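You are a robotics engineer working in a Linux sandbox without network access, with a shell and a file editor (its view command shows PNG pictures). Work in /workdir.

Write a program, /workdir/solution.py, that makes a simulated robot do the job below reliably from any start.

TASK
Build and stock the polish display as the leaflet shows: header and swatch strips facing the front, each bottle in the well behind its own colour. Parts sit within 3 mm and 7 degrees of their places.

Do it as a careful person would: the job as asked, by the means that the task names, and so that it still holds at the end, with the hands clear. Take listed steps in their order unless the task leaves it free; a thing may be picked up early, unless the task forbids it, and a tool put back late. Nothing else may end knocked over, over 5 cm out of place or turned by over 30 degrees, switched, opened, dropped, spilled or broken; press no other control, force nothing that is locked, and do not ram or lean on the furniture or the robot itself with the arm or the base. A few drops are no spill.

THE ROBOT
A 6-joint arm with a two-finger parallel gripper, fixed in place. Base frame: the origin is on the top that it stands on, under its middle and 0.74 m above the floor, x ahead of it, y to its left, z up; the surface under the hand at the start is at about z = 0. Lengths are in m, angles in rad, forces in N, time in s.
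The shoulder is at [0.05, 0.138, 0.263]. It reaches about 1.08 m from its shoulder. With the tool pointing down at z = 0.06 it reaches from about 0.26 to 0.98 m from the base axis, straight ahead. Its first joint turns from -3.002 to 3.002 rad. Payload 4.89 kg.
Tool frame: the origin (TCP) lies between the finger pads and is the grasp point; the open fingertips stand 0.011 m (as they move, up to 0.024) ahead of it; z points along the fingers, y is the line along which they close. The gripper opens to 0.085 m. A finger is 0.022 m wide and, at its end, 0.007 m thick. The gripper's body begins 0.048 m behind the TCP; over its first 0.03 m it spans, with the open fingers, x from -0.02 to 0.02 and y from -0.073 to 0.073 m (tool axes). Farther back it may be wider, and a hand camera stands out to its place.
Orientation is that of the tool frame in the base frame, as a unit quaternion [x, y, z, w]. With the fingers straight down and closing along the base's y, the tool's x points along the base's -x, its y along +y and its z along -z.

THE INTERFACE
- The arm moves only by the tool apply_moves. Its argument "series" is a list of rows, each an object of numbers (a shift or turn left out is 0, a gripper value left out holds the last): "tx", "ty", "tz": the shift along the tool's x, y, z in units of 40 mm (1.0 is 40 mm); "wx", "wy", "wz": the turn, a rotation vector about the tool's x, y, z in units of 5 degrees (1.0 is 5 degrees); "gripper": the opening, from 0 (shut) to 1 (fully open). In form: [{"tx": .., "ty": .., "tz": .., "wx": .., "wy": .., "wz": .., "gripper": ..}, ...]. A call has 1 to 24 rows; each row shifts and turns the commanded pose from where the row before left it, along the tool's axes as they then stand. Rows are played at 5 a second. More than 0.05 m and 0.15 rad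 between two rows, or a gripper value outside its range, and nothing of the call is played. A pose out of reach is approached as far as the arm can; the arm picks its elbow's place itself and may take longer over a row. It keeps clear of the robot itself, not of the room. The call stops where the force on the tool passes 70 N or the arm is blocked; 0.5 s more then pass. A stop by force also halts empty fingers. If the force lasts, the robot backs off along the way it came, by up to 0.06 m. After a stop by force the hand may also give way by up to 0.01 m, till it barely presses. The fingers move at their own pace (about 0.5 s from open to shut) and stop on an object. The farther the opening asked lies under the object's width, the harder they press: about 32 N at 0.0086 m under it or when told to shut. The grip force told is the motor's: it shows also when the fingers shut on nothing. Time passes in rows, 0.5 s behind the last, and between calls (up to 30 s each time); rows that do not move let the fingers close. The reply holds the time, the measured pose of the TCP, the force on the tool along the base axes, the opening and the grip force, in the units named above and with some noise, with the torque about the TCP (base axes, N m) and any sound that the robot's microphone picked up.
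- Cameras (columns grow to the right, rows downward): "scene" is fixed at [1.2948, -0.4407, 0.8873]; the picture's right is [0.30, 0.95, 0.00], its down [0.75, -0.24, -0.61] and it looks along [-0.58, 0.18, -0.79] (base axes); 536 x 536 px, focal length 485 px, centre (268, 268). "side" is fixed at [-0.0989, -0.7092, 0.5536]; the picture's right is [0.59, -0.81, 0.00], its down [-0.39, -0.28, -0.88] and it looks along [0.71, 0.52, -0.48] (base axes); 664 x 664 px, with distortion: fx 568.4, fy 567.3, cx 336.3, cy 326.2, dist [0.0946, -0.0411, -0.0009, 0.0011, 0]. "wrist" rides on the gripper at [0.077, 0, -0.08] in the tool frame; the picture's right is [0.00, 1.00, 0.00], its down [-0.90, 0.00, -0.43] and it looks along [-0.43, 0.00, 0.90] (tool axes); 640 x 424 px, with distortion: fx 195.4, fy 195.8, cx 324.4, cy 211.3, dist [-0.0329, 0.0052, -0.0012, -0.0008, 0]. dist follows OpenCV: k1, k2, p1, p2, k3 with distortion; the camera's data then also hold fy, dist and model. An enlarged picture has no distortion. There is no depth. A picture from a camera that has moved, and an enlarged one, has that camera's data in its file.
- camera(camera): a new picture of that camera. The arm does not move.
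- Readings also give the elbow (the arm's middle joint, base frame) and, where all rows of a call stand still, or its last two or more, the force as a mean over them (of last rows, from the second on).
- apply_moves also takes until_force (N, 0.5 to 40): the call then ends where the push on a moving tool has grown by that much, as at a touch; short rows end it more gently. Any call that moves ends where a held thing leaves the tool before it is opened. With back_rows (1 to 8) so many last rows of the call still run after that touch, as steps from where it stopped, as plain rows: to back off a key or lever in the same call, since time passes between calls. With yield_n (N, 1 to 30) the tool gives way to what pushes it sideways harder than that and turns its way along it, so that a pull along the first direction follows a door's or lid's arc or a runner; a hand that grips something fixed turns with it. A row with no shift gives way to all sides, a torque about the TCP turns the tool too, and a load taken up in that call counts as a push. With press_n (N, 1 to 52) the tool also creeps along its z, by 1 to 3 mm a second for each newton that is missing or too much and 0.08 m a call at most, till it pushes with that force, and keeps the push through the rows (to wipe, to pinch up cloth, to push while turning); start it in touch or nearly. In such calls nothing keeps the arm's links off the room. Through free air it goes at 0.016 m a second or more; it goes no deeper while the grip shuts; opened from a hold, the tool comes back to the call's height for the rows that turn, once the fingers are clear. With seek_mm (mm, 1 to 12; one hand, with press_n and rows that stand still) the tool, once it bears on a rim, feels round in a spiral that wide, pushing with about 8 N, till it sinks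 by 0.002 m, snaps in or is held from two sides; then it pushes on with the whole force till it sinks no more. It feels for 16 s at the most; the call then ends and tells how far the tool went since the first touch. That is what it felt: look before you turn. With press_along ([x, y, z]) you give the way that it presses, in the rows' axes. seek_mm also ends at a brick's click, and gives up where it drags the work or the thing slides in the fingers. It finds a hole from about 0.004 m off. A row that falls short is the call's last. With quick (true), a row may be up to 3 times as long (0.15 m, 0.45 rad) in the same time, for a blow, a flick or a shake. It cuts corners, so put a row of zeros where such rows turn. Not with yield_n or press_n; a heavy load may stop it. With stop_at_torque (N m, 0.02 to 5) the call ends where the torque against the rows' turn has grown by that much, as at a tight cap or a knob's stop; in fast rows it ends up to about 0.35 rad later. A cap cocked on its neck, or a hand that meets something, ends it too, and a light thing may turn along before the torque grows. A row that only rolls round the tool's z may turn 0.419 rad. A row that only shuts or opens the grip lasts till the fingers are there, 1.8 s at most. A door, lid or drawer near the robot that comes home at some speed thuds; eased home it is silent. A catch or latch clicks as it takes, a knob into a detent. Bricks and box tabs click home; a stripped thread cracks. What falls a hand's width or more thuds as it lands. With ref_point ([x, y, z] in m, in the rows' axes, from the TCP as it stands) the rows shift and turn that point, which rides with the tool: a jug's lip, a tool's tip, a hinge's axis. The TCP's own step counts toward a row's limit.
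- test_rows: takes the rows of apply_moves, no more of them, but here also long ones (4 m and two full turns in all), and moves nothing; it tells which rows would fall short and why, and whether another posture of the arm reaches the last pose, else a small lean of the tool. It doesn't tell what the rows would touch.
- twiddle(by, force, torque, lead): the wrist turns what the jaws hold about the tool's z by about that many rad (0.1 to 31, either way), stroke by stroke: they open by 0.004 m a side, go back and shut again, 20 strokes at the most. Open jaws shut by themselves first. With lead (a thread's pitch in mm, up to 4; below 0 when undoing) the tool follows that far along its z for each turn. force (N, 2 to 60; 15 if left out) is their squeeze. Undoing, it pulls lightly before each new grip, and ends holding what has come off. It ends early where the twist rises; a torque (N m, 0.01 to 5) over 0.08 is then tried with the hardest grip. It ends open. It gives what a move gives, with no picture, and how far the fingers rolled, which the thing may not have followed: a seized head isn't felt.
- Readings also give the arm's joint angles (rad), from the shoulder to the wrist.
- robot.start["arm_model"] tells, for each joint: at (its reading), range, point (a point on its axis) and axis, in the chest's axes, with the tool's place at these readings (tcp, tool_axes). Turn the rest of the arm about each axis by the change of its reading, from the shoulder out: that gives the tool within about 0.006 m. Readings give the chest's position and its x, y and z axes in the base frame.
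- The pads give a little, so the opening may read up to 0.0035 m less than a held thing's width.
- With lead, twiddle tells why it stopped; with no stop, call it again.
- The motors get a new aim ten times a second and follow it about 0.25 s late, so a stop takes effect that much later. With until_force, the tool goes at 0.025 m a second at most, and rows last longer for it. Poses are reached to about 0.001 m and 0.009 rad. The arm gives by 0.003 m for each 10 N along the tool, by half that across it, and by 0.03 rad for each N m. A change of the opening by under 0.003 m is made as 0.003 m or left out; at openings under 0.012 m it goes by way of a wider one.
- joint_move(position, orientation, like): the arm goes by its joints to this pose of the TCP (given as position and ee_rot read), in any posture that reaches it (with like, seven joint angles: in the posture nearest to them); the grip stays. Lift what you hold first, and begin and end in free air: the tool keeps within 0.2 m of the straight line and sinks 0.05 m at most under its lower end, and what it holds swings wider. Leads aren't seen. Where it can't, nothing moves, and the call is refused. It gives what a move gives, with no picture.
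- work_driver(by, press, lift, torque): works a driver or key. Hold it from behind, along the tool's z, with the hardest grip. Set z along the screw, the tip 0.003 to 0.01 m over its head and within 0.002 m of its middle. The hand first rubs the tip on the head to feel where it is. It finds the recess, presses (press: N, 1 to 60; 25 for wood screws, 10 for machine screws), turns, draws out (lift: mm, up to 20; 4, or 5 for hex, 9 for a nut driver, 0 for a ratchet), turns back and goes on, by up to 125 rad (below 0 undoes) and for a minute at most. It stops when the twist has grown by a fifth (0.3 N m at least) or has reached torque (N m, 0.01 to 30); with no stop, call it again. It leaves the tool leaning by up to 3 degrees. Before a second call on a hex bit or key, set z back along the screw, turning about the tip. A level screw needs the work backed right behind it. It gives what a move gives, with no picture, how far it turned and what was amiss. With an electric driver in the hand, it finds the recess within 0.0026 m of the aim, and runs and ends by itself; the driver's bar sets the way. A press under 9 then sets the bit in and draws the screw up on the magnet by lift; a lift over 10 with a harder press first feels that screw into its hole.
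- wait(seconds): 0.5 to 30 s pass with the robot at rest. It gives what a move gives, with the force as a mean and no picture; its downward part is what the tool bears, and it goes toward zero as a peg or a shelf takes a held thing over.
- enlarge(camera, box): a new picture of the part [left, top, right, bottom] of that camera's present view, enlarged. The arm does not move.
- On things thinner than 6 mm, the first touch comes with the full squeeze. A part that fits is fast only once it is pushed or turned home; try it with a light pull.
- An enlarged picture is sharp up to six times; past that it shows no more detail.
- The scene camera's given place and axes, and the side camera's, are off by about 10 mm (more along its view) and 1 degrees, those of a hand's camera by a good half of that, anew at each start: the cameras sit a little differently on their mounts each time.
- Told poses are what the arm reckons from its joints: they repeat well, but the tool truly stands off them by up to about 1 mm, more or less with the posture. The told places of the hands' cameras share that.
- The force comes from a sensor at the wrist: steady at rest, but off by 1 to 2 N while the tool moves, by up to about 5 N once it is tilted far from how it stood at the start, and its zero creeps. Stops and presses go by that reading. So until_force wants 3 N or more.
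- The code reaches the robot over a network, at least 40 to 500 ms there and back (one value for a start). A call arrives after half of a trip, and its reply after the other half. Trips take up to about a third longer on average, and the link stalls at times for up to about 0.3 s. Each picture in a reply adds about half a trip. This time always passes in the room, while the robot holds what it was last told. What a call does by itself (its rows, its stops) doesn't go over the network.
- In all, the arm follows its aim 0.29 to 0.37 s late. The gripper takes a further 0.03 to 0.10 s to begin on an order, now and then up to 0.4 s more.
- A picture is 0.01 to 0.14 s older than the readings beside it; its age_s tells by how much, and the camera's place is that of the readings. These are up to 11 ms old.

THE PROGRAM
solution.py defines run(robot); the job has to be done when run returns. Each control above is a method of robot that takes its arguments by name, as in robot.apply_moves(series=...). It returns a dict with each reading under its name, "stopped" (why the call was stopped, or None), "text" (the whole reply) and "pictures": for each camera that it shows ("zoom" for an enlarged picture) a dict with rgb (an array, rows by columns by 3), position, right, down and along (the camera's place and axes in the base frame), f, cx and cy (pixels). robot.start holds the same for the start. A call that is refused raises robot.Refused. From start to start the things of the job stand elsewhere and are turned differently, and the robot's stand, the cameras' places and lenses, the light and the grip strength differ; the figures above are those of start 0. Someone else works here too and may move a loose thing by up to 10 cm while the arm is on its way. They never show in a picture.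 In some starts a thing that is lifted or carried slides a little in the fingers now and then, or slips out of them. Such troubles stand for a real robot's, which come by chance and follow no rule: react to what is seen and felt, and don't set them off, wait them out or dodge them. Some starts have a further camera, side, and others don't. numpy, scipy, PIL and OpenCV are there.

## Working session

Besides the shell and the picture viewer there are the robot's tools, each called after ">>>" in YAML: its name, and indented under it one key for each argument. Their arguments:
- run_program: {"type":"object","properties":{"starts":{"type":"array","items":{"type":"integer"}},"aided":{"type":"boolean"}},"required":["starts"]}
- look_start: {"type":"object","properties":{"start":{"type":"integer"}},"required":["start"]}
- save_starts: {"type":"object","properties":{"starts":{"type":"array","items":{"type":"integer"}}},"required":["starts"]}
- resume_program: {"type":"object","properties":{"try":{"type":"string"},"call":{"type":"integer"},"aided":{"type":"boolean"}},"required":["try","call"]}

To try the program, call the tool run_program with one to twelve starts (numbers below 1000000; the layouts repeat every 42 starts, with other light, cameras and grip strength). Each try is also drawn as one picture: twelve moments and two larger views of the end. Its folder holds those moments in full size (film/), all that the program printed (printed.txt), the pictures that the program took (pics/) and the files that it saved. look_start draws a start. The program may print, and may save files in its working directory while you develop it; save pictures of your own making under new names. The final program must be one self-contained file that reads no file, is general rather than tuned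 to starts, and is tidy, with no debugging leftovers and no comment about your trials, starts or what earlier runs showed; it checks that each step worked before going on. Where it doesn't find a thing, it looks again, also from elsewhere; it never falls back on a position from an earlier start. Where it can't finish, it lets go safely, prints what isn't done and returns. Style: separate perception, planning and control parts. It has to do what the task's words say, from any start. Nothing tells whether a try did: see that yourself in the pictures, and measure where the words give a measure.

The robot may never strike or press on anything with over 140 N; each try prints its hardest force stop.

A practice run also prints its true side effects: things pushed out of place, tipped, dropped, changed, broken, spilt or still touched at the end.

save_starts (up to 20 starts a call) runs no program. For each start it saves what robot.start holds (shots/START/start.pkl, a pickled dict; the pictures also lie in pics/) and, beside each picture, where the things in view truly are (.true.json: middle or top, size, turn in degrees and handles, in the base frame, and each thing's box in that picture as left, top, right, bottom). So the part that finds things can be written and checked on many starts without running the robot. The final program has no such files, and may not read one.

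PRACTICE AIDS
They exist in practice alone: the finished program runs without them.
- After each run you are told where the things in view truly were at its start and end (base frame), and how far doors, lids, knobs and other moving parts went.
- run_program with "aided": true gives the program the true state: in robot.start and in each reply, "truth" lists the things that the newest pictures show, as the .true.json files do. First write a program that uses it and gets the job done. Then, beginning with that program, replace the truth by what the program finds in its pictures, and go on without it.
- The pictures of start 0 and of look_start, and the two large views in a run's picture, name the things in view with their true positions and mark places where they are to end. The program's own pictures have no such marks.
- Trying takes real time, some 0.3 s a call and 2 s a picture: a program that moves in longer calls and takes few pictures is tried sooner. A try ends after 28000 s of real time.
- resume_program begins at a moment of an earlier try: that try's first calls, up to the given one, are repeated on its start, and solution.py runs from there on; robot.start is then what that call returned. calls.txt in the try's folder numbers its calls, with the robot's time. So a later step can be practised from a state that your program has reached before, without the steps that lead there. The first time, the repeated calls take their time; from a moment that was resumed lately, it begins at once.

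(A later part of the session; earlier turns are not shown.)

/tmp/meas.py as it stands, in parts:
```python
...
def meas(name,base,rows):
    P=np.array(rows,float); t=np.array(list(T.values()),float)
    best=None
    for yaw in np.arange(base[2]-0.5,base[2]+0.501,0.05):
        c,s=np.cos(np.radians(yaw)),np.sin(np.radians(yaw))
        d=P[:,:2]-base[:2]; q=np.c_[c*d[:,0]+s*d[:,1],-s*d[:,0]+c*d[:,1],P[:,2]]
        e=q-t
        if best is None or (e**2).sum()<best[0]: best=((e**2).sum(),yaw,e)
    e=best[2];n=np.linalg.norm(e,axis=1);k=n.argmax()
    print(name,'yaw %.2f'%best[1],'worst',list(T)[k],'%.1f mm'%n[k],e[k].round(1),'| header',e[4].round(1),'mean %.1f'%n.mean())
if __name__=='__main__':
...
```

View /tmp/m1.png

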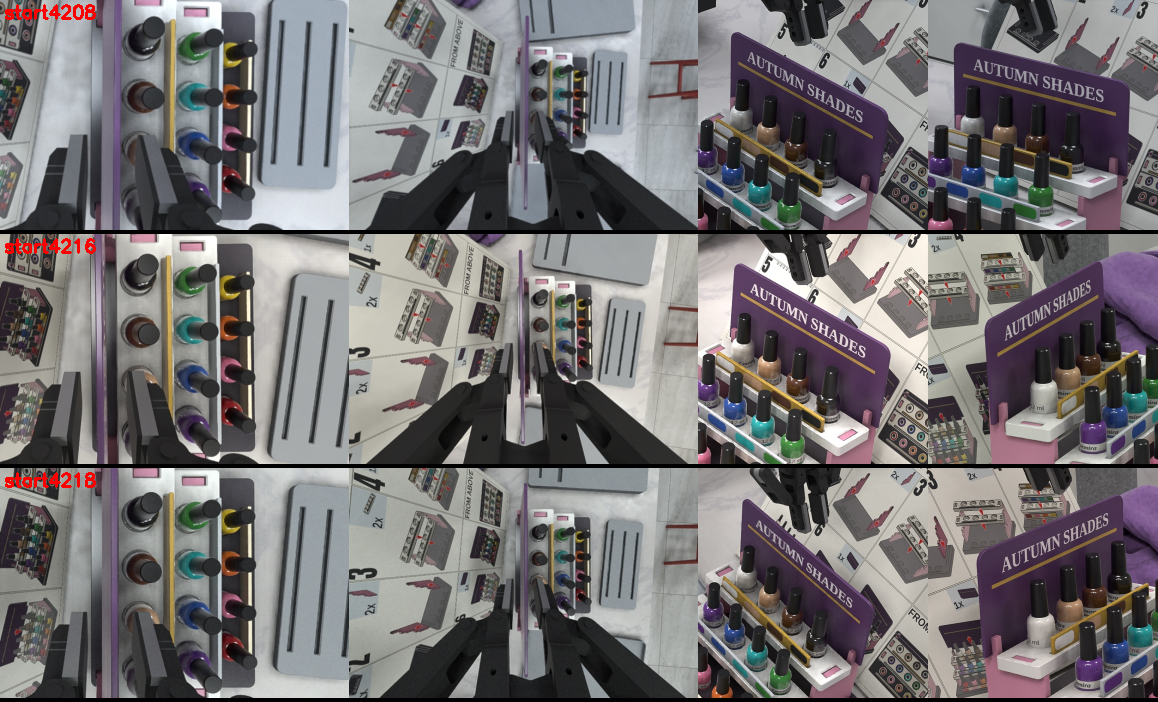

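View /tmp/m2.png

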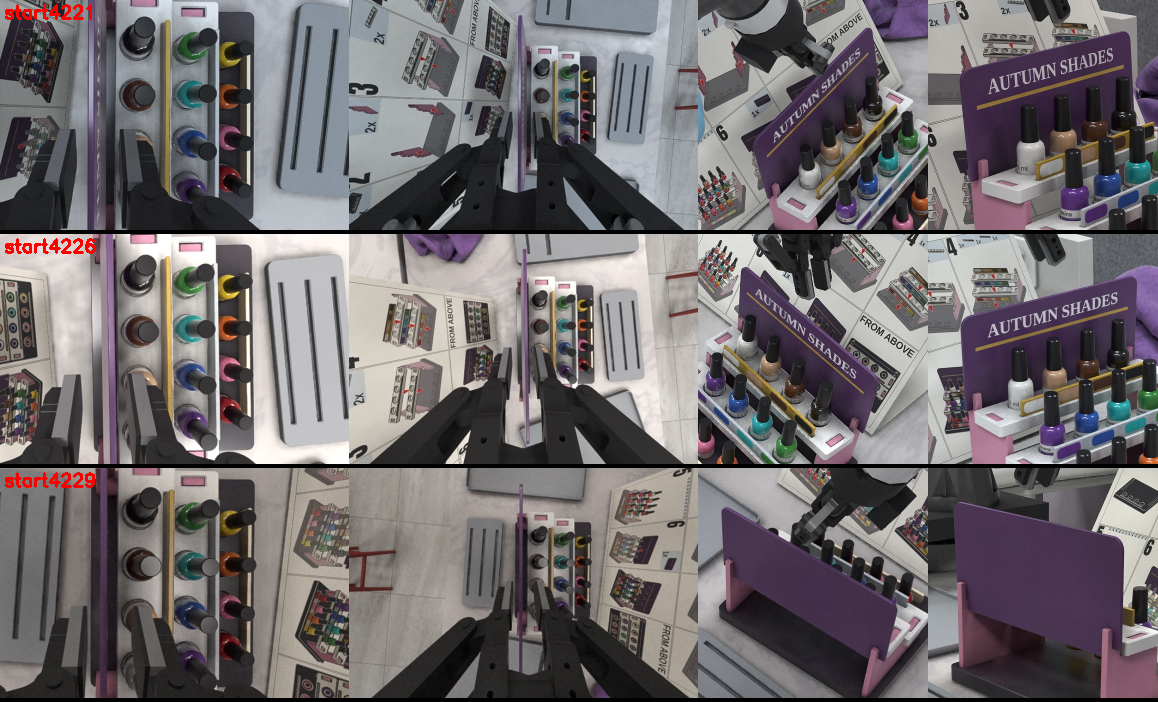

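View /workdir/runs/034_start4226/film.png

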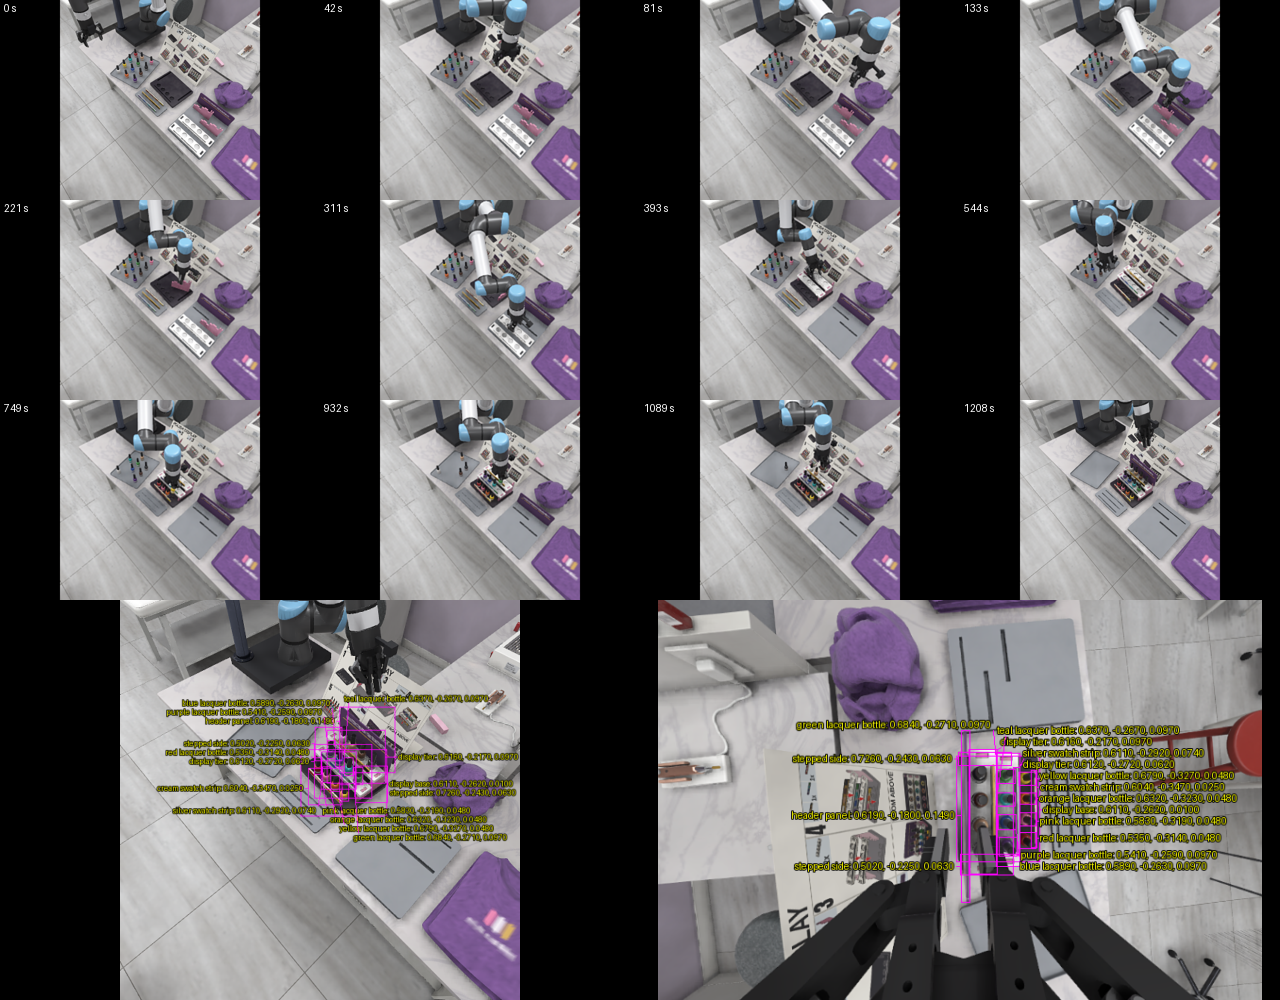

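```bash
cd /workdir && sed -i 's/^    print(name,/    if len(sys.argv)>1: print(" ".join("%s(%.1f,%.1f)"%(a,*b[:2]) for a,b in zip(T,e)))\n    print(name,/' /tmp/meas.py && python /tmp/meas.py v; ls src; wc -l src/*
```

```text
sideA(0.7,-0.8) sideB(0.8,-1.2) tierM(0.7,-1.0) tierT(1.3,-1.0) header(1.4,-2.0) red(0.3,0.0) pink(0.3,-0.3) orange(0.3,-0.7) yellow(0.3,-0.1) cream(0.6,-0.1) purple(0.8,-2.0) blue(1.9,-1.4) teal(0.9,-1.7) green(0.9,-0.1) silver(1.1,-1.0)
4208 yaw 1.65 worst header 2.4 mm [ 1.4 -2.   0. ] | header [ 1.4 -2.   0. ] mean 1.3
sideA(-0.2,-0.4) sideB(0.1,-1.0) tierM(0.4,-1.2) tierT(0.6,-0.6) header(-0.8,0.0) red(-0.4,-0.1) pink(0.2,-0.2) orange(0.7,-0.2) yellow(-1.0,-1.0) cream(-0.3,0.1) purple(0.7,-0.7) blue(1.2,-0.7) teal(-0.3,-0.5) green(0.4,0.5) silver(0.6,-1.4)
4216 yaw 8.35 worst silver 1.5 mm [ 0.6 -1.4  0. ] | header [-0.8  0.   0. ] mean 0.8
sideA(0.6,-0.5) sideB(0.0,-1.5) tierM(0.3,-1.0) tierT(-0.0,-1.9) header(0.4,-2.8) red(-0.2,-1.3) pink(-0.1,-0.5) orange(0.0,-0.7) yellow(0.2,0.0) cream(0.3,-0.2) purple(-0.5,-2.1) blue(-0.4,-2.4) teal(0.7,-1.7) green(0.8,-1.9) silver(1.0,-1.1)
4218 yaw 3.85 worst header 2.9 mm [ 0.4 -2.8  0. ] | header [ 0.4 -2.8  0. ] mean 1.4
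sideA(1.0,-0.4) sideB(0.8,-0.5) tierM(1.1,-1.1) tierT(0.9,0.1) header(1.3,1.2) red(0.7,-0.1) pink(0.9,-0.2) orange(0.1,0.7) yellow(1.2,-0.5) cream(-0.3,-0.3) purple(2.4,-1.1) blue(1.6,-1.1) teal(2.7,-1.3) green(0.9,-1.2) silver(1.4,-1.2)
4221 yaw 4.90 worst teal 3.0 mm [ 2.7 -1.3  0. ] | header [1.3 1.2 0. ] mean 1.4
sideA(0.4,0.1) sideB(1.1,0.2) tierM(1.8,0.1) tierT(1.4,-0.7) header(1.4,-1.6) red(0.4,1.1) pink(0.7,-0.1) orange(1.8,-0.1) yellow(1.0,-0.3) cream(-0.2,-0.3) purple(2.0,0.4) blue(2.2,0.2) teal(2.3,0.1) green(1.5,-0.1) silver(2.4,-0.9)
4226 yaw -4.60 worst silver 2.6 mm [ 2.4 -0.9  0. ] | header [ 1.4 -1.6  0. ] mean 1.5
sideA(-1.1,-0.9) sideB(-0.1,0.3) tierM(-0.9,0.0) tierT(-0.0,-0.8) header(-0.6,0.4) red(0.4,-0.9) pink(-1.3,-0.0) orange(-0.2,-1.3) yellow(-1.0,-0.5) cream(-0.5,-0.3) purple(-1.5,0.5) blue(-1.3,0.2) teal(-2.2,0.1) green(-0.9,0.7) silver(-1.6,0.0)
4229 yaw -174.95 worst teal 2.2 mm [-2.2  0.1  0. ] | header [-0.6  0.4  0. ] mean 1.2
00_head.py
10_geometry.py
20_shapes.py
30_vision.py
40_search.py
45_world.py
50_plan.py
55_steps.py
60_arm.py
70_job.py
    16 src/00_head.py
    93 src/10_geometry.py
   172 src/20_shapes.py
   180 src/30_vision.py
   232 src/40_search.py
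   324 src/45_world.py
    96 src/50_plan.py
   271 src/55_steps.py
   114 src/60_arm.py
   477 src/70_job.py
  1975 total
```

```bash
cd /workdir && sed -n 1300,1640p solution.py
```

```text
    for margin, (_, grasp) in product((0.006, 0.002, least), options):
        if grasp.turn is None and grasp.room(solids) > margin:
            rooms = [clearance(body @ grasp.tool, hand_skin(handle.opening), solids)
                     if workable(body @ grasp.tool, body, kind.hover) else -1 for body in goal @ np.array(turns)]
            if max(rooms) > margin:
                grasp.turn = turns[np.argmax(rooms)]
                yield grasp


def seat_grasps(part, seat, solids):
    """Grasps that bring a part straight into its seat.

    A bottle may be set down either way across its row, and a strip on end may face either way.
    """
    turns = [pose(yaw=yaw) for yaw in {BOTTLES: (-90, 90), PLANKS: (0, 180)}.get(part.kind, (0,))]
    if part.kind is not TIERS or lean_of(part.pose) < 25:
        yield from grasps(part, handle_of(part), seat, turns, solids, -0.003 * (part.kind is TIERS))


def bench_grasps(part, bench, seat, solids):
    """Grasps that bring a fallen part to a clear, flat bench.

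    It is stood upright there if that can be done, else laid so that it is easy to take for its seat.
    A tier is taken by its raised edge and set down on the other edge, from where it drops flat.
    """
    def take(handle, turns):
        return islice(grasps(part, handle, bench, turns, solids, -0.001), 10)

    def ease(turn):
        return len(list(islice(seat_grasps(Part(part.kind, bench @ turn), seat, solids), 12)))

    yaws = [pose(yaw=yaw) for yaw in range(0, 360, 30)]
    if part.kind is TIERS:
        yield from take(TIER_EDGE, [yaw @ pose(Z * 0.025, roll=45 * np.sign(part.pose[2, 1])) for yaw in yaws[::6]])
    if part.kind in (SIDES, BOTTLES):
        yield from take(handle_of(part), yaws)
    if part.kind in PINCHES:
        _, thickness, height = 1000 * np.ptp(part.shape.bounds, axis=0)
        lying = sorted((yaw @ inv(bed) for yaw in yaws for bed in plate_beds(0, height / 2, thickness)), key=ease)
        for pinch in PINCHES[part.kind]:
            yield from take(pinch, lying[:-7:-1])


def rakes(part, shelf, solids):
    """Strokes (from, to) of the wide open fingers that draw a strip lying on a shelf to its front edge."""
    lying, hand = apply(inv(shelf.pose), part.extent(0)), hand_skin(FULL_GAP)
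    front, top = shelf.shape.bounds[0, 1], shelf.shape.bounds[1, 2]
    for tilt in (30, 25, 20, 40, 50):
        sin, cos = np.sin(np.radians(tilt)), np.cos(np.radians(tilt))
        tips = [(lying[:, 0].mean(), rear + 0.003 * sin / cos + 0.011 * cos, top + 0.0012 + 0.011 * sin)
                for rear in (lying[:, 1].max() + 0.004, front + 0.0195)]
        stroke = [shelf.pose @ tool_pose(xyz, 90, tilt) @ pose(Z * -finger_tip(FULL_GAP)) for xyz in tips]
        if (tips[0][1] > tips[1][1] + 0.008
                and all(in_reach(T) and clearance(raised(T, 0.002), hand, solids) > 0.002 for T in stroke)):
            yield stroke


def way_in(kind, end):
    """A part's poses in its seat's frame, from just over the seat to a firm push into it.

    Sides and strips fit their slots closely end to end. They dip one end in short
    of the slot's end, slide up against it, and only then lower the other end.
    """
    half = kind.shape.bounds[1, 0]

    def at(height, out=0.0, dip=0.0, back=0.0):
        corner = pose((end * half, 0, 0))
        return pose((end * out / 1000, back / 1000, height / 1000)) @ corner @ pose(pitch=end * dip) @ inv(corner)

    if kind in (SIDES, STRIPS):
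        depth, low, dip = (14, 8.5, 4.0) if kind is SIDES else (8, 3, 2.6)
        stops = [at(depth + 4, -2.5, dip), at(low, -2.5, dip), at(low, 1.2, dip), at(low, 1.2), at(low - 1)]
    elif kind is TIERS:
        stops = [at(40, back=-3), at(19, back=-3), at(16)]
    elif kind is HEADERS:
        stops = [at(36), at(16.5), at(16, back=2), at(15, back=-2), at(14)]
    else:
        stops = [at(15)]
    poses, foot = stops[:1], corners(kind.shape.bounds)
    for A, B in zip(stops, [*stops[1:], at(-4)]):
        count = int(np.ceil(np.abs(apply(B, foot) - apply(A, foot)).max() / 0.0025))
        poses += [A @ twist(as_twist(inv(A) @ B) * k / count) for k in range(1, count + 1)]
    return poses


# ----------------------------------------------------------------------------
# Control: the arm, the gripper and the cameras
# ----------------------------------------------------------------------------
class Setback(Exception):
    """A move or a step did not work."""


class Lost(Setback):
    """A part is not where it was thought to be."""


class Arm:
    """Follows lists of tool poses and keeps the latest readings."""

    def __init__(self, robot):
        self.robot = robot
        self.read(robot.start)
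        self.aim = self.pose

    def read(self, reply):
        self.reply = reply
        self.pose = frame(Rotation.from_quat(reply["ee_rot"]).as_matrix(), reply["position"])
        self.gap, self.force = reply["finger_gap"], np.array(reply["ft_force"])

    @staticmethod
    def rows(start, poses):
        units = np.repeat([0.04, np.radians(5)], 3)
        return [dict(zip(("tx", "ty", "tz", "wx", "wy", "wz"), (as_twist(inv(A) @ B) / units).tolist()))
                for A, B in zip([start, *poses], poses)]

    def can_follow(self, poses):
        """The robot's own word on whether it reaches these poses in turn."""
        picked = poses[::-int(np.ceil(len(poses) / 24))][::-1]
        try:
            return "fall short" not in self.robot.test_rows(series=self.rows(self.aim, picked))["text"]
        except self.robot.Refused:
            return False

    def follow(self, poses, gap=None, **guard):
        """Goes through the poses, one a row. False if something stopped it."""
        for k in range(0, len(poses), 24):
            series = self.rows(self.aim, poses[k:k + 24])
            if gap is not None:
                series[0]["gripper"] = gap / FULL_GAP
            try:
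                self.read(self.robot.apply_moves(series=series, **guard))
            except self.robot.Refused as refusal:
                raise Setback(f"a move was refused: {refusal}") from refusal
            if self.reply["stopped"]:
                self.aim = self.pose
                return False
            self.aim = poses[k:k + 24][-1]
        return True

    def settle(self):
        """Lets the arm come to rest in free air, and drops any drift of the aim from the readings."""
        self.read(self.robot.wait(seconds=0.5))
        distance, angle = apart(self.aim, self.pose)
        if distance > 0.001 or angle > 0.5:
            self.aim = self.pose

    def go(self, goal, **guard):
        return self.follow(leg(self.aim, goal), **guard)

    def feel(self, goal, force, step):
        """Creeps to the goal. False if the push grew by the force before that."""
        count = int(np.ceil(apart(self.aim, goal)[0] / step)) or 1
        line = np.linspace(self.aim[:3, 3], goal[:3, 3], count + 1)[1:]
        return self.follow([frame(goal[:3, :3], xyz) for xyz in line], until_force=force)

    def stir(self, radius):
        """Leans lightly on what the tool has met and circles once, so that a near miss slips in."""
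        angles = np.linspace(0, 2 * np.pi, 9)
        path = np.c_[radius * np.cos(angles), radius * np.sin(angles), np.linspace(-0.001, -0.002, 9)]
        self.follow([shifted(self.aim, by) for by in (*path, (0, 0, -0.002))])

    def seek(self, force=10, radius=4):
        """Lets the robot feel round for a seat straight below the tool."""
        self.follow([self.aim] * 3, press_n=force, seek_mm=radius, press_along=(-self.aim[2, :3]).tolist())
        self.aim = self.pose

    def grip(self, gap):
        self.follow([self.aim], gap)


class Eyes:
    """Takes pictures of given points."""

    def __init__(self, robot, arm):
        self.robot, self.arm = robot, arm
        self.cameras = {name: Camera(name, picture) for name, picture in robot.start["pictures"].items()}
        self.wrist = self.cameras["wrist"]
        self.fixed = [name for name in self.cameras if name != "wrist"]
        self.mount = inv(arm.pose) @ self.wrist.told

    def look(self, points, name="wrist"):
        """A list with a picture of the points, empty if the camera does not face them."""
        camera, hand = self.cameras[name], hand_boxes(self.arm.gap)
        on_hand = camera is self.wrist
        told = self.arm.pose @ self.mount if on_hand else camera.told
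        window = camera.window(told, points)
        if window is None:
            return []
        picture = self.robot.enlarge(camera=name, box=window)["pictures"]["zoom"]
        picture = dict(picture, position=told[:3, 3])
        return [View(camera, picture, [(self.arm.pose, hand[:-1] if on_hand else hand)])]

    def look_fixed(self, points):
        return [view for name in self.fixed for view in self.look(points, name)]

    def backup(self, points):
        """The fixed cameras' pictures if the wrist camera overexposes, since white parts then fade from its own."""
        return self.look_fixed(points) if self.wrist.gamma > 1.3 else []


# ----------------------------------------------------------------------------
# The job
# ----------------------------------------------------------------------------
class Job:
    def __init__(self, robot):
        self.arm = Arm(robot)
        self.eyes = Eyes(robot, self.arm)
        self.world = World()
        self.steps = leaflet_steps()
        self.held = self.hold = self.handle = None

    # -- getting about -------------------------------------------------------
    def move(self, poses, gap=None):
        if not self.arm.follow(poses, gap):
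            self.check_grip()
            raise Setback("a move was stopped: " + self.arm.reply["stopped"])

    def ways(self, start, goal, gap, part=None, hold=None):
        """Clear routes for the hand, and for the part if it holds one."""
        points = hand_skin(gap, 0.012)
        if part:
            points = np.vstack([points, apply(hold, skin(part.shape.boxes, 0.012))])
        return routes(start, goal, points, self.world.solids(part))

    def reach(self, goal, gap=None):
        """Travels to the goal; False if there is no clear way."""
        for path in islice(self.ways(self.arm.aim, goal, gap or self.arm.gap, self.held, self.hold), 12):
            if self.arm.can_follow(path):
                self.move(path, gap)
                self.arm.settle()
                return True
        return False

    def travel(self, goal, gap=None):
        if not self.reach(goal, gap):
            raise Setback("there is no clear way")

    def rise(self, height):
        self.move(leg(self.arm.aim, raised(self.arm.aim, height), 0.02))
        self.arm.settle()

    def stand(self, eye, target, **choices):
        """Puts the wrist camera at the eye, facing the target; False if it cannot get there or see it from there."""
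        poses = viewpoints(eye, target, self.eyes.mount, self.arm.aim, self.world.solids(self.held), **choices)
        return not self.world.screened(eye, target) and any(self.reach(T) for T in poses)

    # -- finding things ------------------------------------------------------
    def scan(self, centre, radius, turn=0.0, base_views=None):
        """Pictures of a patch of table from two opposite sides."""
        views, across = [], (self.world.base.pose @ pose(yaw=turn))[:3, 1]
        for side in (-1, 1):
            eye = np.array([*centre[:2], 0.41]) + side * 0.15 * across
            inward = unit((SHOULDER - eye) * [1, 1, 0]) * np.sign(np.hypot(*(eye - SHOULDER)[:2]) - 0.55)
            if any(self.stand(eye + pull * inward, (*centre[:2], 0.03)) for pull in (0, 0.06, 0.12, 0.18)):
                views += self.eyes.look(circle(centre, radius))
                if base_views is not None:
                    base_views += self.eyes.look(self.world.base.extent())
        return views

    def base_guesses(self):
        for name in self.eyes.fixed:
            views = self.eyes.look(circle((0.55, 0), 0.7), name)
            yield from (part.pose[:3, 3] for part in self.world.find_base(views, (0.55, 0), 0.55)[:1])
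        for bearing, distance in product((0, -35, 35, -70, 70), (0.5, 0.8)):
            yield apply(pose(yaw=bearing), (distance, 0, 0))

    def view_base(self, centre, turn, ahead, height, roll=0):
        heading = np.degrees(np.arctan2(centre[1], centre[0] - SHOULDER[0])) + 20 + turn
        return self.stand(apply(pose(centre, heading), (ahead, 0, height)), centre, headings=[heading], roll=roll)

    def find_base(self):
        """Finds the base and gives pictures of it from two sides."""
        world, eyes = self.world, self.eyes
        for guess in self.base_guesses():
            if not self.view_base(guess, 0, 0.05, 0.41):
                continue
            found = world.find_base(eyes.look(circle(guess, 0.26)), guess, 0.18)
            if found:
                world.base = found[0]
                views = eyes.look(world.base.extent(0.02))
                if self.view_base(world.base.pose[:3, 3], 180, 0.06, 0.41):
                    views += eyes.look(world.base.extent(0.03))
                if world.adjust_wrist(views):
                    world.base.place = np.eye(4)
                    world.parts.append(world.base)
                    return views
                eyes.wrist.error = np.eye(4)
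        raise Setback("the base was not found")

    def close_views(self, part):
        """Pictures of a part from its two faces; of a strip, which may lean far, from low down and end on too."""
        views, middle, tall = [], part.middle, part.top - part.foot > 0.15
        facing = np.degrees(np.arctan2(part.pose[1, 1], part.pose[0, 1]))
        level = (*middle[:2], part.pose[2, 3] + 0.1 * tall)
        eyes = [(0.26, 0, 0.235)] * (part.kind is STRIPS) + [(0.16, 0, 0.25), (0.12, 0, 0.3), (0.1, 0, 0.35)]
        for turns in ((180,), (90, 270) if tall or part.kind is STRIPS else (), (0,)):
            if any(self.stand(apply(pose(level, facing + turn), eye), middle) for eye in eyes for turn in turns):
                views += self.eyes.look(part.extent(0.025))
        return views

    def examine(self, part, gone=()):
        """Studies a sighting with closer looks; False if it does not hold up or is a part that is known already."""
        views = self.eyes.look_fixed(part.extent(0.03)) + self.close_views(part)
        return self.world.study(part, views) and self.world.admits(part, gone)

    def find_more(self, wanted, zones):
        """Searches zone after zone for more parts of the wanted kinds."""
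        world = self.world
        for centre, turn in zones:
            if wanted:
                views = self.scan(centre, 0.26, turn) + self.eyes.backup(circle(centre, 0.26))
                for part in world.choose(world.sight(views, wanted, centre, 0.26), wanted * 2):
                    if part.kind in wanted and self.examine(part):
                        wanted.remove(part.kind)
                        world.parts.append(part)

    def survey(self):
        """Finds all the parts and the leaflet, and adjusts the cameras to them."""
        world, eyes, wanted = self.world, self.eyes, [step.kind for step in self.steps]
        self.rise(max(0.0, 0.34 - self.arm.aim[2, 3]))
        base_views, sightings = self.find_base(), []
        leaflet_views = eyes.look(circle(world.base.pose[:3, 3], 0.36, 0.1))
        centres = zones_round(world.base.pose, eyes.cameras["scene"].told[:3, 3])
        for centre in centres[:3]:
            views = self.scan(centre, 0.26, 0, base_views)
            world.adjust_wrist(base_views)
            sightings += world.sight(views, wanted, centre, 0.26)
        world.parts += world.choose(sightings, wanted)
        groups = [[p.extent(0.04) for p in world.parts if p.kind in kinds]
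                  for kinds in ((BASES, STRIPS), (BOTTLES,), (SIDES, TIERS, HEADERS))]
        fixed_views = {name: [view for group in groups if group for view in eyes.look(np.vstack(group), name)]
                       for name in eyes.fixed}
        eyes.fixed = [name for name in eyes.fixed if world.adjust_fixed(fixed_views[name])]
        world.find_leaflet(leaflet_views + eyes.look_fixed(circle(world.base.pose[:3, 3], 0.36, 0.1)))
        for turn, ahead, height, roll in ((180, -0.08, 0.25, 0), (90, 0.07, 0.26, 18), (0, -0.08, 0.24, 0)):
            if self.view_base(world.base.pose[:3, 3], turn, ahead, height, roll):
                base_views += eyes.look(world.base.extent())
        world.adjust_wrist(base_views)
        for part in world.parts[1:]:
            world.study(part)
        eyes.fixed = [name for name in eyes.fixed if world.adjust_fixed(fixed_views[name])]
```

```bash
cd /workdir && sed -n 1640,1960p solution.py
```

```text
        eyes.fixed = [name for name in eyes.fixed if world.adjust_fixed(fixed_views[name])]
        world.sort_out(sightings, wanted, [view for name in eyes.fixed for view in fixed_views[name]])
        for part in world.parts[1:]:
            wanted.remove(part.kind)
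        self.find_more(wanted, [(centre, turn) for turn in (60, 0) for centre in centres])

    def find_below(self, step):
        """Looks for the step's part in the holder or the seat that it was last over; False if it is not there."""
        part, last = step.part, step.part.pose
        if step.origin is None:
            return False
        if part.kind is STRIPS and lean_of(last) > 60:
            part.kind = PLANKS
        for T in (step.seat(self.world.base.pose), step.origin):
            if np.linalg.norm((T - last)[:2, 3]) < 0.03:
                part.pose = T
                seen = self.world.find_at(part, T, self.close_views(part) + self.eyes.backup(part.extent(0.02)))
                if seen:
                    return True
        part.pose = last
        return False

    def find_again(self, part, dropped):
        """Looks for a part that has gone, and for its neighbours if they have too; False if it stays lost."""
        world, last, gone = self.world, part.middle, [part]
        dropped = dropped or lean_of(part.pose) > 20
        zones = [(last, 0.17, 0), (last, 0.24, 60), *((c, 0.26, 0) for c in zones_round(world.base.pose, last)[:6])]
        for k, (centre, radius, turn) in enumerate(zones):
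            views = self.scan(centre, radius, turn) + self.eyes.backup(circle(centre, radius))
            if k == 0:
                gone += [p for p in world.missing(views, centre, radius) if p is not part]
                for neighbour in gone:
                    neighbour.place = None
            wanted = [kind for p in gone for kind in p.forms if k < 2 or kind is not STRIPS]
            sightings = world.sight(views, wanted, centre, radius, upset=True, fallen=bool(dropped or k))
            likely = (found for found in sorted(sightings, key=lambda p: -p.support - 0.2 * (p.kind is PLANKS))
                      if any(found.kind in p.forms for p in gone) and world.admits(found, gone))
            for found in islice(likely, 2 + len(gone)):
                if self.examine(found, gone):
                    match = min((p for p in gone if found.kind in p.forms), key=found.unlike)
                    match.kind, match.pose = found.kind, found.pose
                    gone.remove(match)
            if not gone or (k and part not in gone):
                return True
        return False

    def find_display(self):
        for turn in (0, 60):
            if self.world.find_display(self.scan(self.world.base.pose[:3, 3], 0.3, turn)):
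                return
        raise Setback("the display was not found")

    def read_swatches(self, strips):
        """The swatches' colours, row by row, seen from the front."""
        base, views = self.world.base.pose, []
        points = np.vstack([p.extent() for p in strips])
        for eye in ((0, -0.22, 0.27), (0, -0.17, 0.33), (0.08, -0.15, 0.38), (-0.08, -0.15, 0.38)):
            if self.stand(apply(base, eye), points.mean(0)):
                views += self.eyes.look(points)
                colours = np.vstack([swatch_colours(views, p.pose, self.world.blockers(p)) for p in strips])
                if np.isfinite(colours).all():
                    return colours
        raise Setback("the swatches could not be read")

    # -- handling ------------------------------------------------------------
    def check_grip(self):
        """Raises Lost if the fingers do not stand at the width of the part that they should hold."""
        if self.held and abs(self.arm.gap - self.handle.width) > 0.003:
            self.held.pose = self.arm.pose @ self.hold
            self.held = None
            self.arm.grip(min(FULL_GAP, max(self.handle.opening, self.arm.gap + 0.01)))
            self.arm.go(raised(self.arm.aim, 0.05))
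            raise Lost("it is not in the fingers")

    def reach_down(self, goal, handle):
        """Lowers the open fingers round a part; False if they do not get there."""
        arm = self.arm
        for may_spread in (handle is HANDLES[TIERS], False):
            if arm.feel(goal, 6, 0.005) or apart(arm.pose, goal)[0] < 0.003:
                return True
            if not may_spread:
                return False
            # A tier may lie hard by the other one: the fingertips nudge that aside.
            arm.go(raised(arm.aim, 0.002))
            arm.grip(handle.opening + 0.014)
            arm.grip(handle.opening)

    def bench(self, step):
        """A flat place that is clear at this step: the bare base, or where a tier or the strips were."""
        if step.kind is SIDES:
            return raised(self.world.base.pose, 0.02)
        if step.kind is BOTTLES:
            return pose((*np.mean([s.home[:2, 3] for s in self.steps_for(STRIPS)], 0), STRIPS.levels[1]))
        return (step if step.kind is TIERS else self.steps_for(TIERS)[0]).home

    def plan_grasp(self, step, seat):
        """The best grasp that the robot reaches and can carry through, and that has not failed yet; or None."""
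        part, solids = step.part, self.world.solids(step.part)
        options = islice(seat_grasps(part, seat, solids), 60)
        if lean_of(part.pose) > 20:
            options = chain(options, bench_grasps(part, self.bench(step), seat, solids))
        for grasp in islice(options, step.failures, None):
            over_goal = raised(grasp.goal @ grasp.turn @ grasp.tool, part.kind.hover + 0.005)
            legs = (self.ways(grasp.on(0.035), over_goal, grasp.handle.width, part, inv(grasp.tool)),
                    self.ways(self.arm.aim, grasp.before(0.025), grasp.opening))
            if (all(next(ways, None) for ways in legs)
                    and self.arm.can_follow([*leg(self.arm.aim, grasp.on(0.1), 0.2, 0.5), grasp.on()])):
                return grasp
        return None

    def pick(self, step):
        """Takes the step's part. Gives the turn with which it is to be seated."""
        arm, part, seat = self.arm, step.part, step.seat(self.world.base.pose)
        grasp = self.plan_grasp(step, seat)
        if grasp is None and part.kind is PLANKS and self.draw_forward(part):
            raise Lost("it lay out of the fingers' reach and was drawn forward")
        if grasp is None:
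            raise Setback("there is no way to take it")
        self.travel(grasp.before(0.025), grasp.opening)
        if not self.world.confirm(part, self.eyes.look(part.extent()) + self.eyes.backup(part.extent(0.02))):
            raise Lost("it was moved")
        goal = grasp.on()
        self.move(leg(arm.aim, grasp.before(0.005)))
        if not self.reach_down(goal, grasp.handle):
            self.move(leg(arm.aim, grasp.before(0.03), 0.02))
            raise Setback("the fingers met something beside it")
        arm.settle()
        self.hold = inv(grasp.tool @ twist(as_twist(inv(goal) @ arm.pose) * [1, 0, 1, 0, 1, 0]))
        arm.grip(0)
        self.held, self.handle = part, grasp.handle
        self.check_grip()
        step.origin = part.pose @ grasp.give
        self.move(leg(arm.aim, shifted(arm.aim, (grasp.on(0.03) - goal)[:3, 3]), 0.02))
        arm.settle()
        self.check_grip()
        part.pose = arm.pose @ self.hold
        slide = self.measure_hold(self.eyes.look(part.extent(0.02)) + self.eyes.look_fixed(part.extent(0.02)))
        if slide > (0.004 if grasp.handle is HANDLES[TIERS] else 0.008):
            raise Lost("it slid in the fingers")
        if grasp.goal is not seat:
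            step.origin = grasp.goal @ grasp.turn
            raise Lost("it lay awkwardly and has to be taken anew")
        return grasp.turn

    def measure_hold(self, views):
        """Finds where the held part is in the fingers. Gives how far it has slid, NaN if it is not seen."""
        part, tool, before = self.held, self.arm.pose, self.hold
        if self.world.track_held(part, views, tool @ pose((0, 0, finger_tip(self.arm.gap) - 0.012))):
            self.hold = inv(tool) @ part.pose
        return np.nan if self.hold is before else np.linalg.norm((self.hold @ inv(before))[:3, 3])

    def line_up(self, step, turn):
        """Hovers over the seat and measures both it and the held part. Gives the seat."""
        arm, world, part = self.arm, self.world, self.held
        for _ in range(3):
            self.travel(raised(step.seat(world.base.pose) @ turn @ inv(self.hold), part.kind.hover))
            self.check_grip()
            part.pose = arm.pose @ self.hold
            views = self.eyes.look(world.base.extent()) + self.eyes.look(part.extent())
            if world.track_display(views):
                break
            self.find_display()
        else:
            raise Setback("the display is not seen clearly")
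        if np.isnan(self.measure_hold(views[-1:] + self.eyes.look_fixed(part.extent(0.02)))):
            raise Setback("the part is not seen in the fingers")
        for bearer in step.bearers:
            world.track_play(bearer.part, views)
        return step.seat(world.base.pose) @ turn

    def insert(self, seat, attempt):
        """Lowers the held part into its seat; True if it got to the bottom."""
        arm, kind = self.arm, self.held.kind
        end = np.copysign(1, self.hold[0, 0]) * (-1) ** attempt
        path = [seat @ T @ inv(self.hold) for T in way_in(kind, end)]

        def height():
            return apply(inv(seat) @ arm.pose @ self.hold, np.zeros(3))[2]

        self.move(leg(arm.aim, frame(path[0][:3, :3], (*path[0][:2, 3], arm.aim[2, 3]))))
        if arm.feel(path[0], 6, 0.02):
            arm.follow(path[1:], until_force=12)
            for radius in (0.0012, 0.0018) * (kind is BOTTLES):
                if 0.002 < height() < 0.011:
                    arm.stir(radius)
                    arm.feel(raised(arm.aim, -height() - 0.003), 10, 0.0025)
            if height() > 0.002 and attempt and kind is not BOTTLES:
                arm.seek()
        self.check_grip()
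        return height() < 0.002

    def release(self, T):
        """Lets go of the held part, which is thought to stand at T, and lifts the fingers off it."""
        arm, part = self.arm, self.held
        arm.aim = arm.pose
        arm.grip(self.handle.opening)
        part.pose, self.held = T, None
        self.rise(max(0.055, part.top + 0.02 - apply(arm.pose, Z * finger_tip(arm.gap))[2]))

    def check_seated(self, step, turn):
        part, world, eyes = step.part, self.world, self.eyes
        views = eyes.look(world.base.extent()) + eyes.look(part.extent())
        world.track_display(views)
        part.pose = step.seat(world.base.pose) @ turn
        if not (world.track_released(part, views[-1:] + eyes.look_fixed(part.extent(0.02)), part.kind.play)
                and world.sits(part, step.place)):
            raise Lost("it needs a closer look")

    def put(self, step, turn):
        for attempt in range(5):
            seat = self.line_up(step, turn)
            if self.insert(seat, attempt):
                return self.release(seat)
            self.rise(max(0.01, raised(seat @ inv(self.hold), self.held.kind.hover)[2, 3] - self.arm.aim[2, 3]))
        raise Setback("it does not go in")

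    def put_back(self, origin):
        """Sets the held part down at a place that it was taken from."""
        with suppress(Setback):
            self.travel(raised(origin @ inv(self.hold), 0.04))
            if lean_of(origin) < 30:
                self.insert(origin, 1)
        if self.held:
            self.arm.feel(raised(self.arm.aim, -self.arm.aim[2, 3]), 5, 0.01)
            self.release(self.arm.pose @ self.hold)

    def draw_forward(self, part):
        """Rakes a strip that lies far back on the base or a tier to the front; False if there is no way to."""
        arm, shelf = self.arm, self.world.under(part)
        for start, end in rakes(part, shelf, self.world.solids(part)) if shelf else ():
            if self.reach(start @ pose(Z * -0.03), FULL_GAP):
                if arm.feel(start, 5, 0.005):
                    arm.feel(end, 5, 0.004)
                self.move(leg(arm.aim, arm.aim @ pose(Z * -0.04), 0.02))
                return True
        return False

    def stand_up(self, step):
        """Stands a fallen strip on end in its slot, so that it can be taken by its faces again."""
        part = step.part
        if lean_of(part.pose) > 30:
            self.put(step, self.pick(step))
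        step.origin = part.pose
        if not self.world.read_plank(part, self.close_views(part)):
            raise Lost("it does not stand on end")

    def attempt(self, step):
        """One try at a step, which ends with an empty hand; False if it met a setback."""
        step.tries, step.origin = step.tries + 1, None
        try:
            if step.part.kind is PLANKS:
                self.stand_up(step)
            turn = self.pick(step)
            self.put(step, turn)
            self.check_seated(step, turn)
            return True
        except Setback as setback:
            print(f"{step.name}: {setback}")
            step.failures += not isinstance(setback, Lost)
        if self.held:
            self.put_back(step.origin)
        return False

    def install(self, step):
        """Does one step. After a setback it finds the part again and, unless that sits in its place, tries anew."""
        part, step.failures = step.part, 0
        for tries_left in range(6, -1, -1):
            if step.tries and not (self.find_below(step) or self.find_again(part, step.origin is not None)):
                return
            if (step.tries and self.world.sits(part, step.place)
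                    or tries_left and step.failures < 4 and self.attempt(step)):
                part.place = step.place
                return
            if step.failures >= 4:
                return

    # -- the leaflet's steps -------------------------------------------------
    def steps_for(self, kind):
        return [step for step in self.steps if step.kind is kind]

    def assign(self, kind):
        """Gives each step of this kind its part."""
        steps, parts = self.steps_for(kind), self.world.loose(kind)
        if len(parts) < len(steps):
            raise Setback(f"only {len(parts)} of {len(steps)} of the kind '{kind.name}' were found")
        if kind is STRIPS:
            parts = strips_by_row(parts)
        elif kind is BOTTLES:
            swatches = self.read_swatches([step.part for step in self.steps_for(STRIPS)])
            parts = [parts[k] for k in match_colours(swatches, [p.colour for p in parts])]
        else:
            parts.sort(key=lambda p: np.hypot(*p.pose[:2, 3]))
        for step, part in zip(steps, parts):
            step.part, step.home = part, part.pose

    def build(self):
        self.survey()
        for kind in (SIDES, TIERS, STRIPS, BOTTLES, HEADERS):
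            self.assign(kind)
            due = [step for step in self.steps if step.part]
            for step in due * 2:
                if not step.done:
                    self.install(step)
            if not all(step.done or step.kind is BOTTLES for step in due):
                raise Setback(f"not every {kind.name} is in its place")


def run(robot):
    job = Job(robot)
    try:
        job.build()
    except Setback as setback:
        print("Stopped:", setback)
    with suppress(Setback):
        job.rise(max(0.0, 0.36 - job.arm.aim[2, 3]))
    undone = [step.name for step in job.steps if not step.done]
    print("Not done: " + ", ".join(undone) if undone else "The display is built and stocked.")
```

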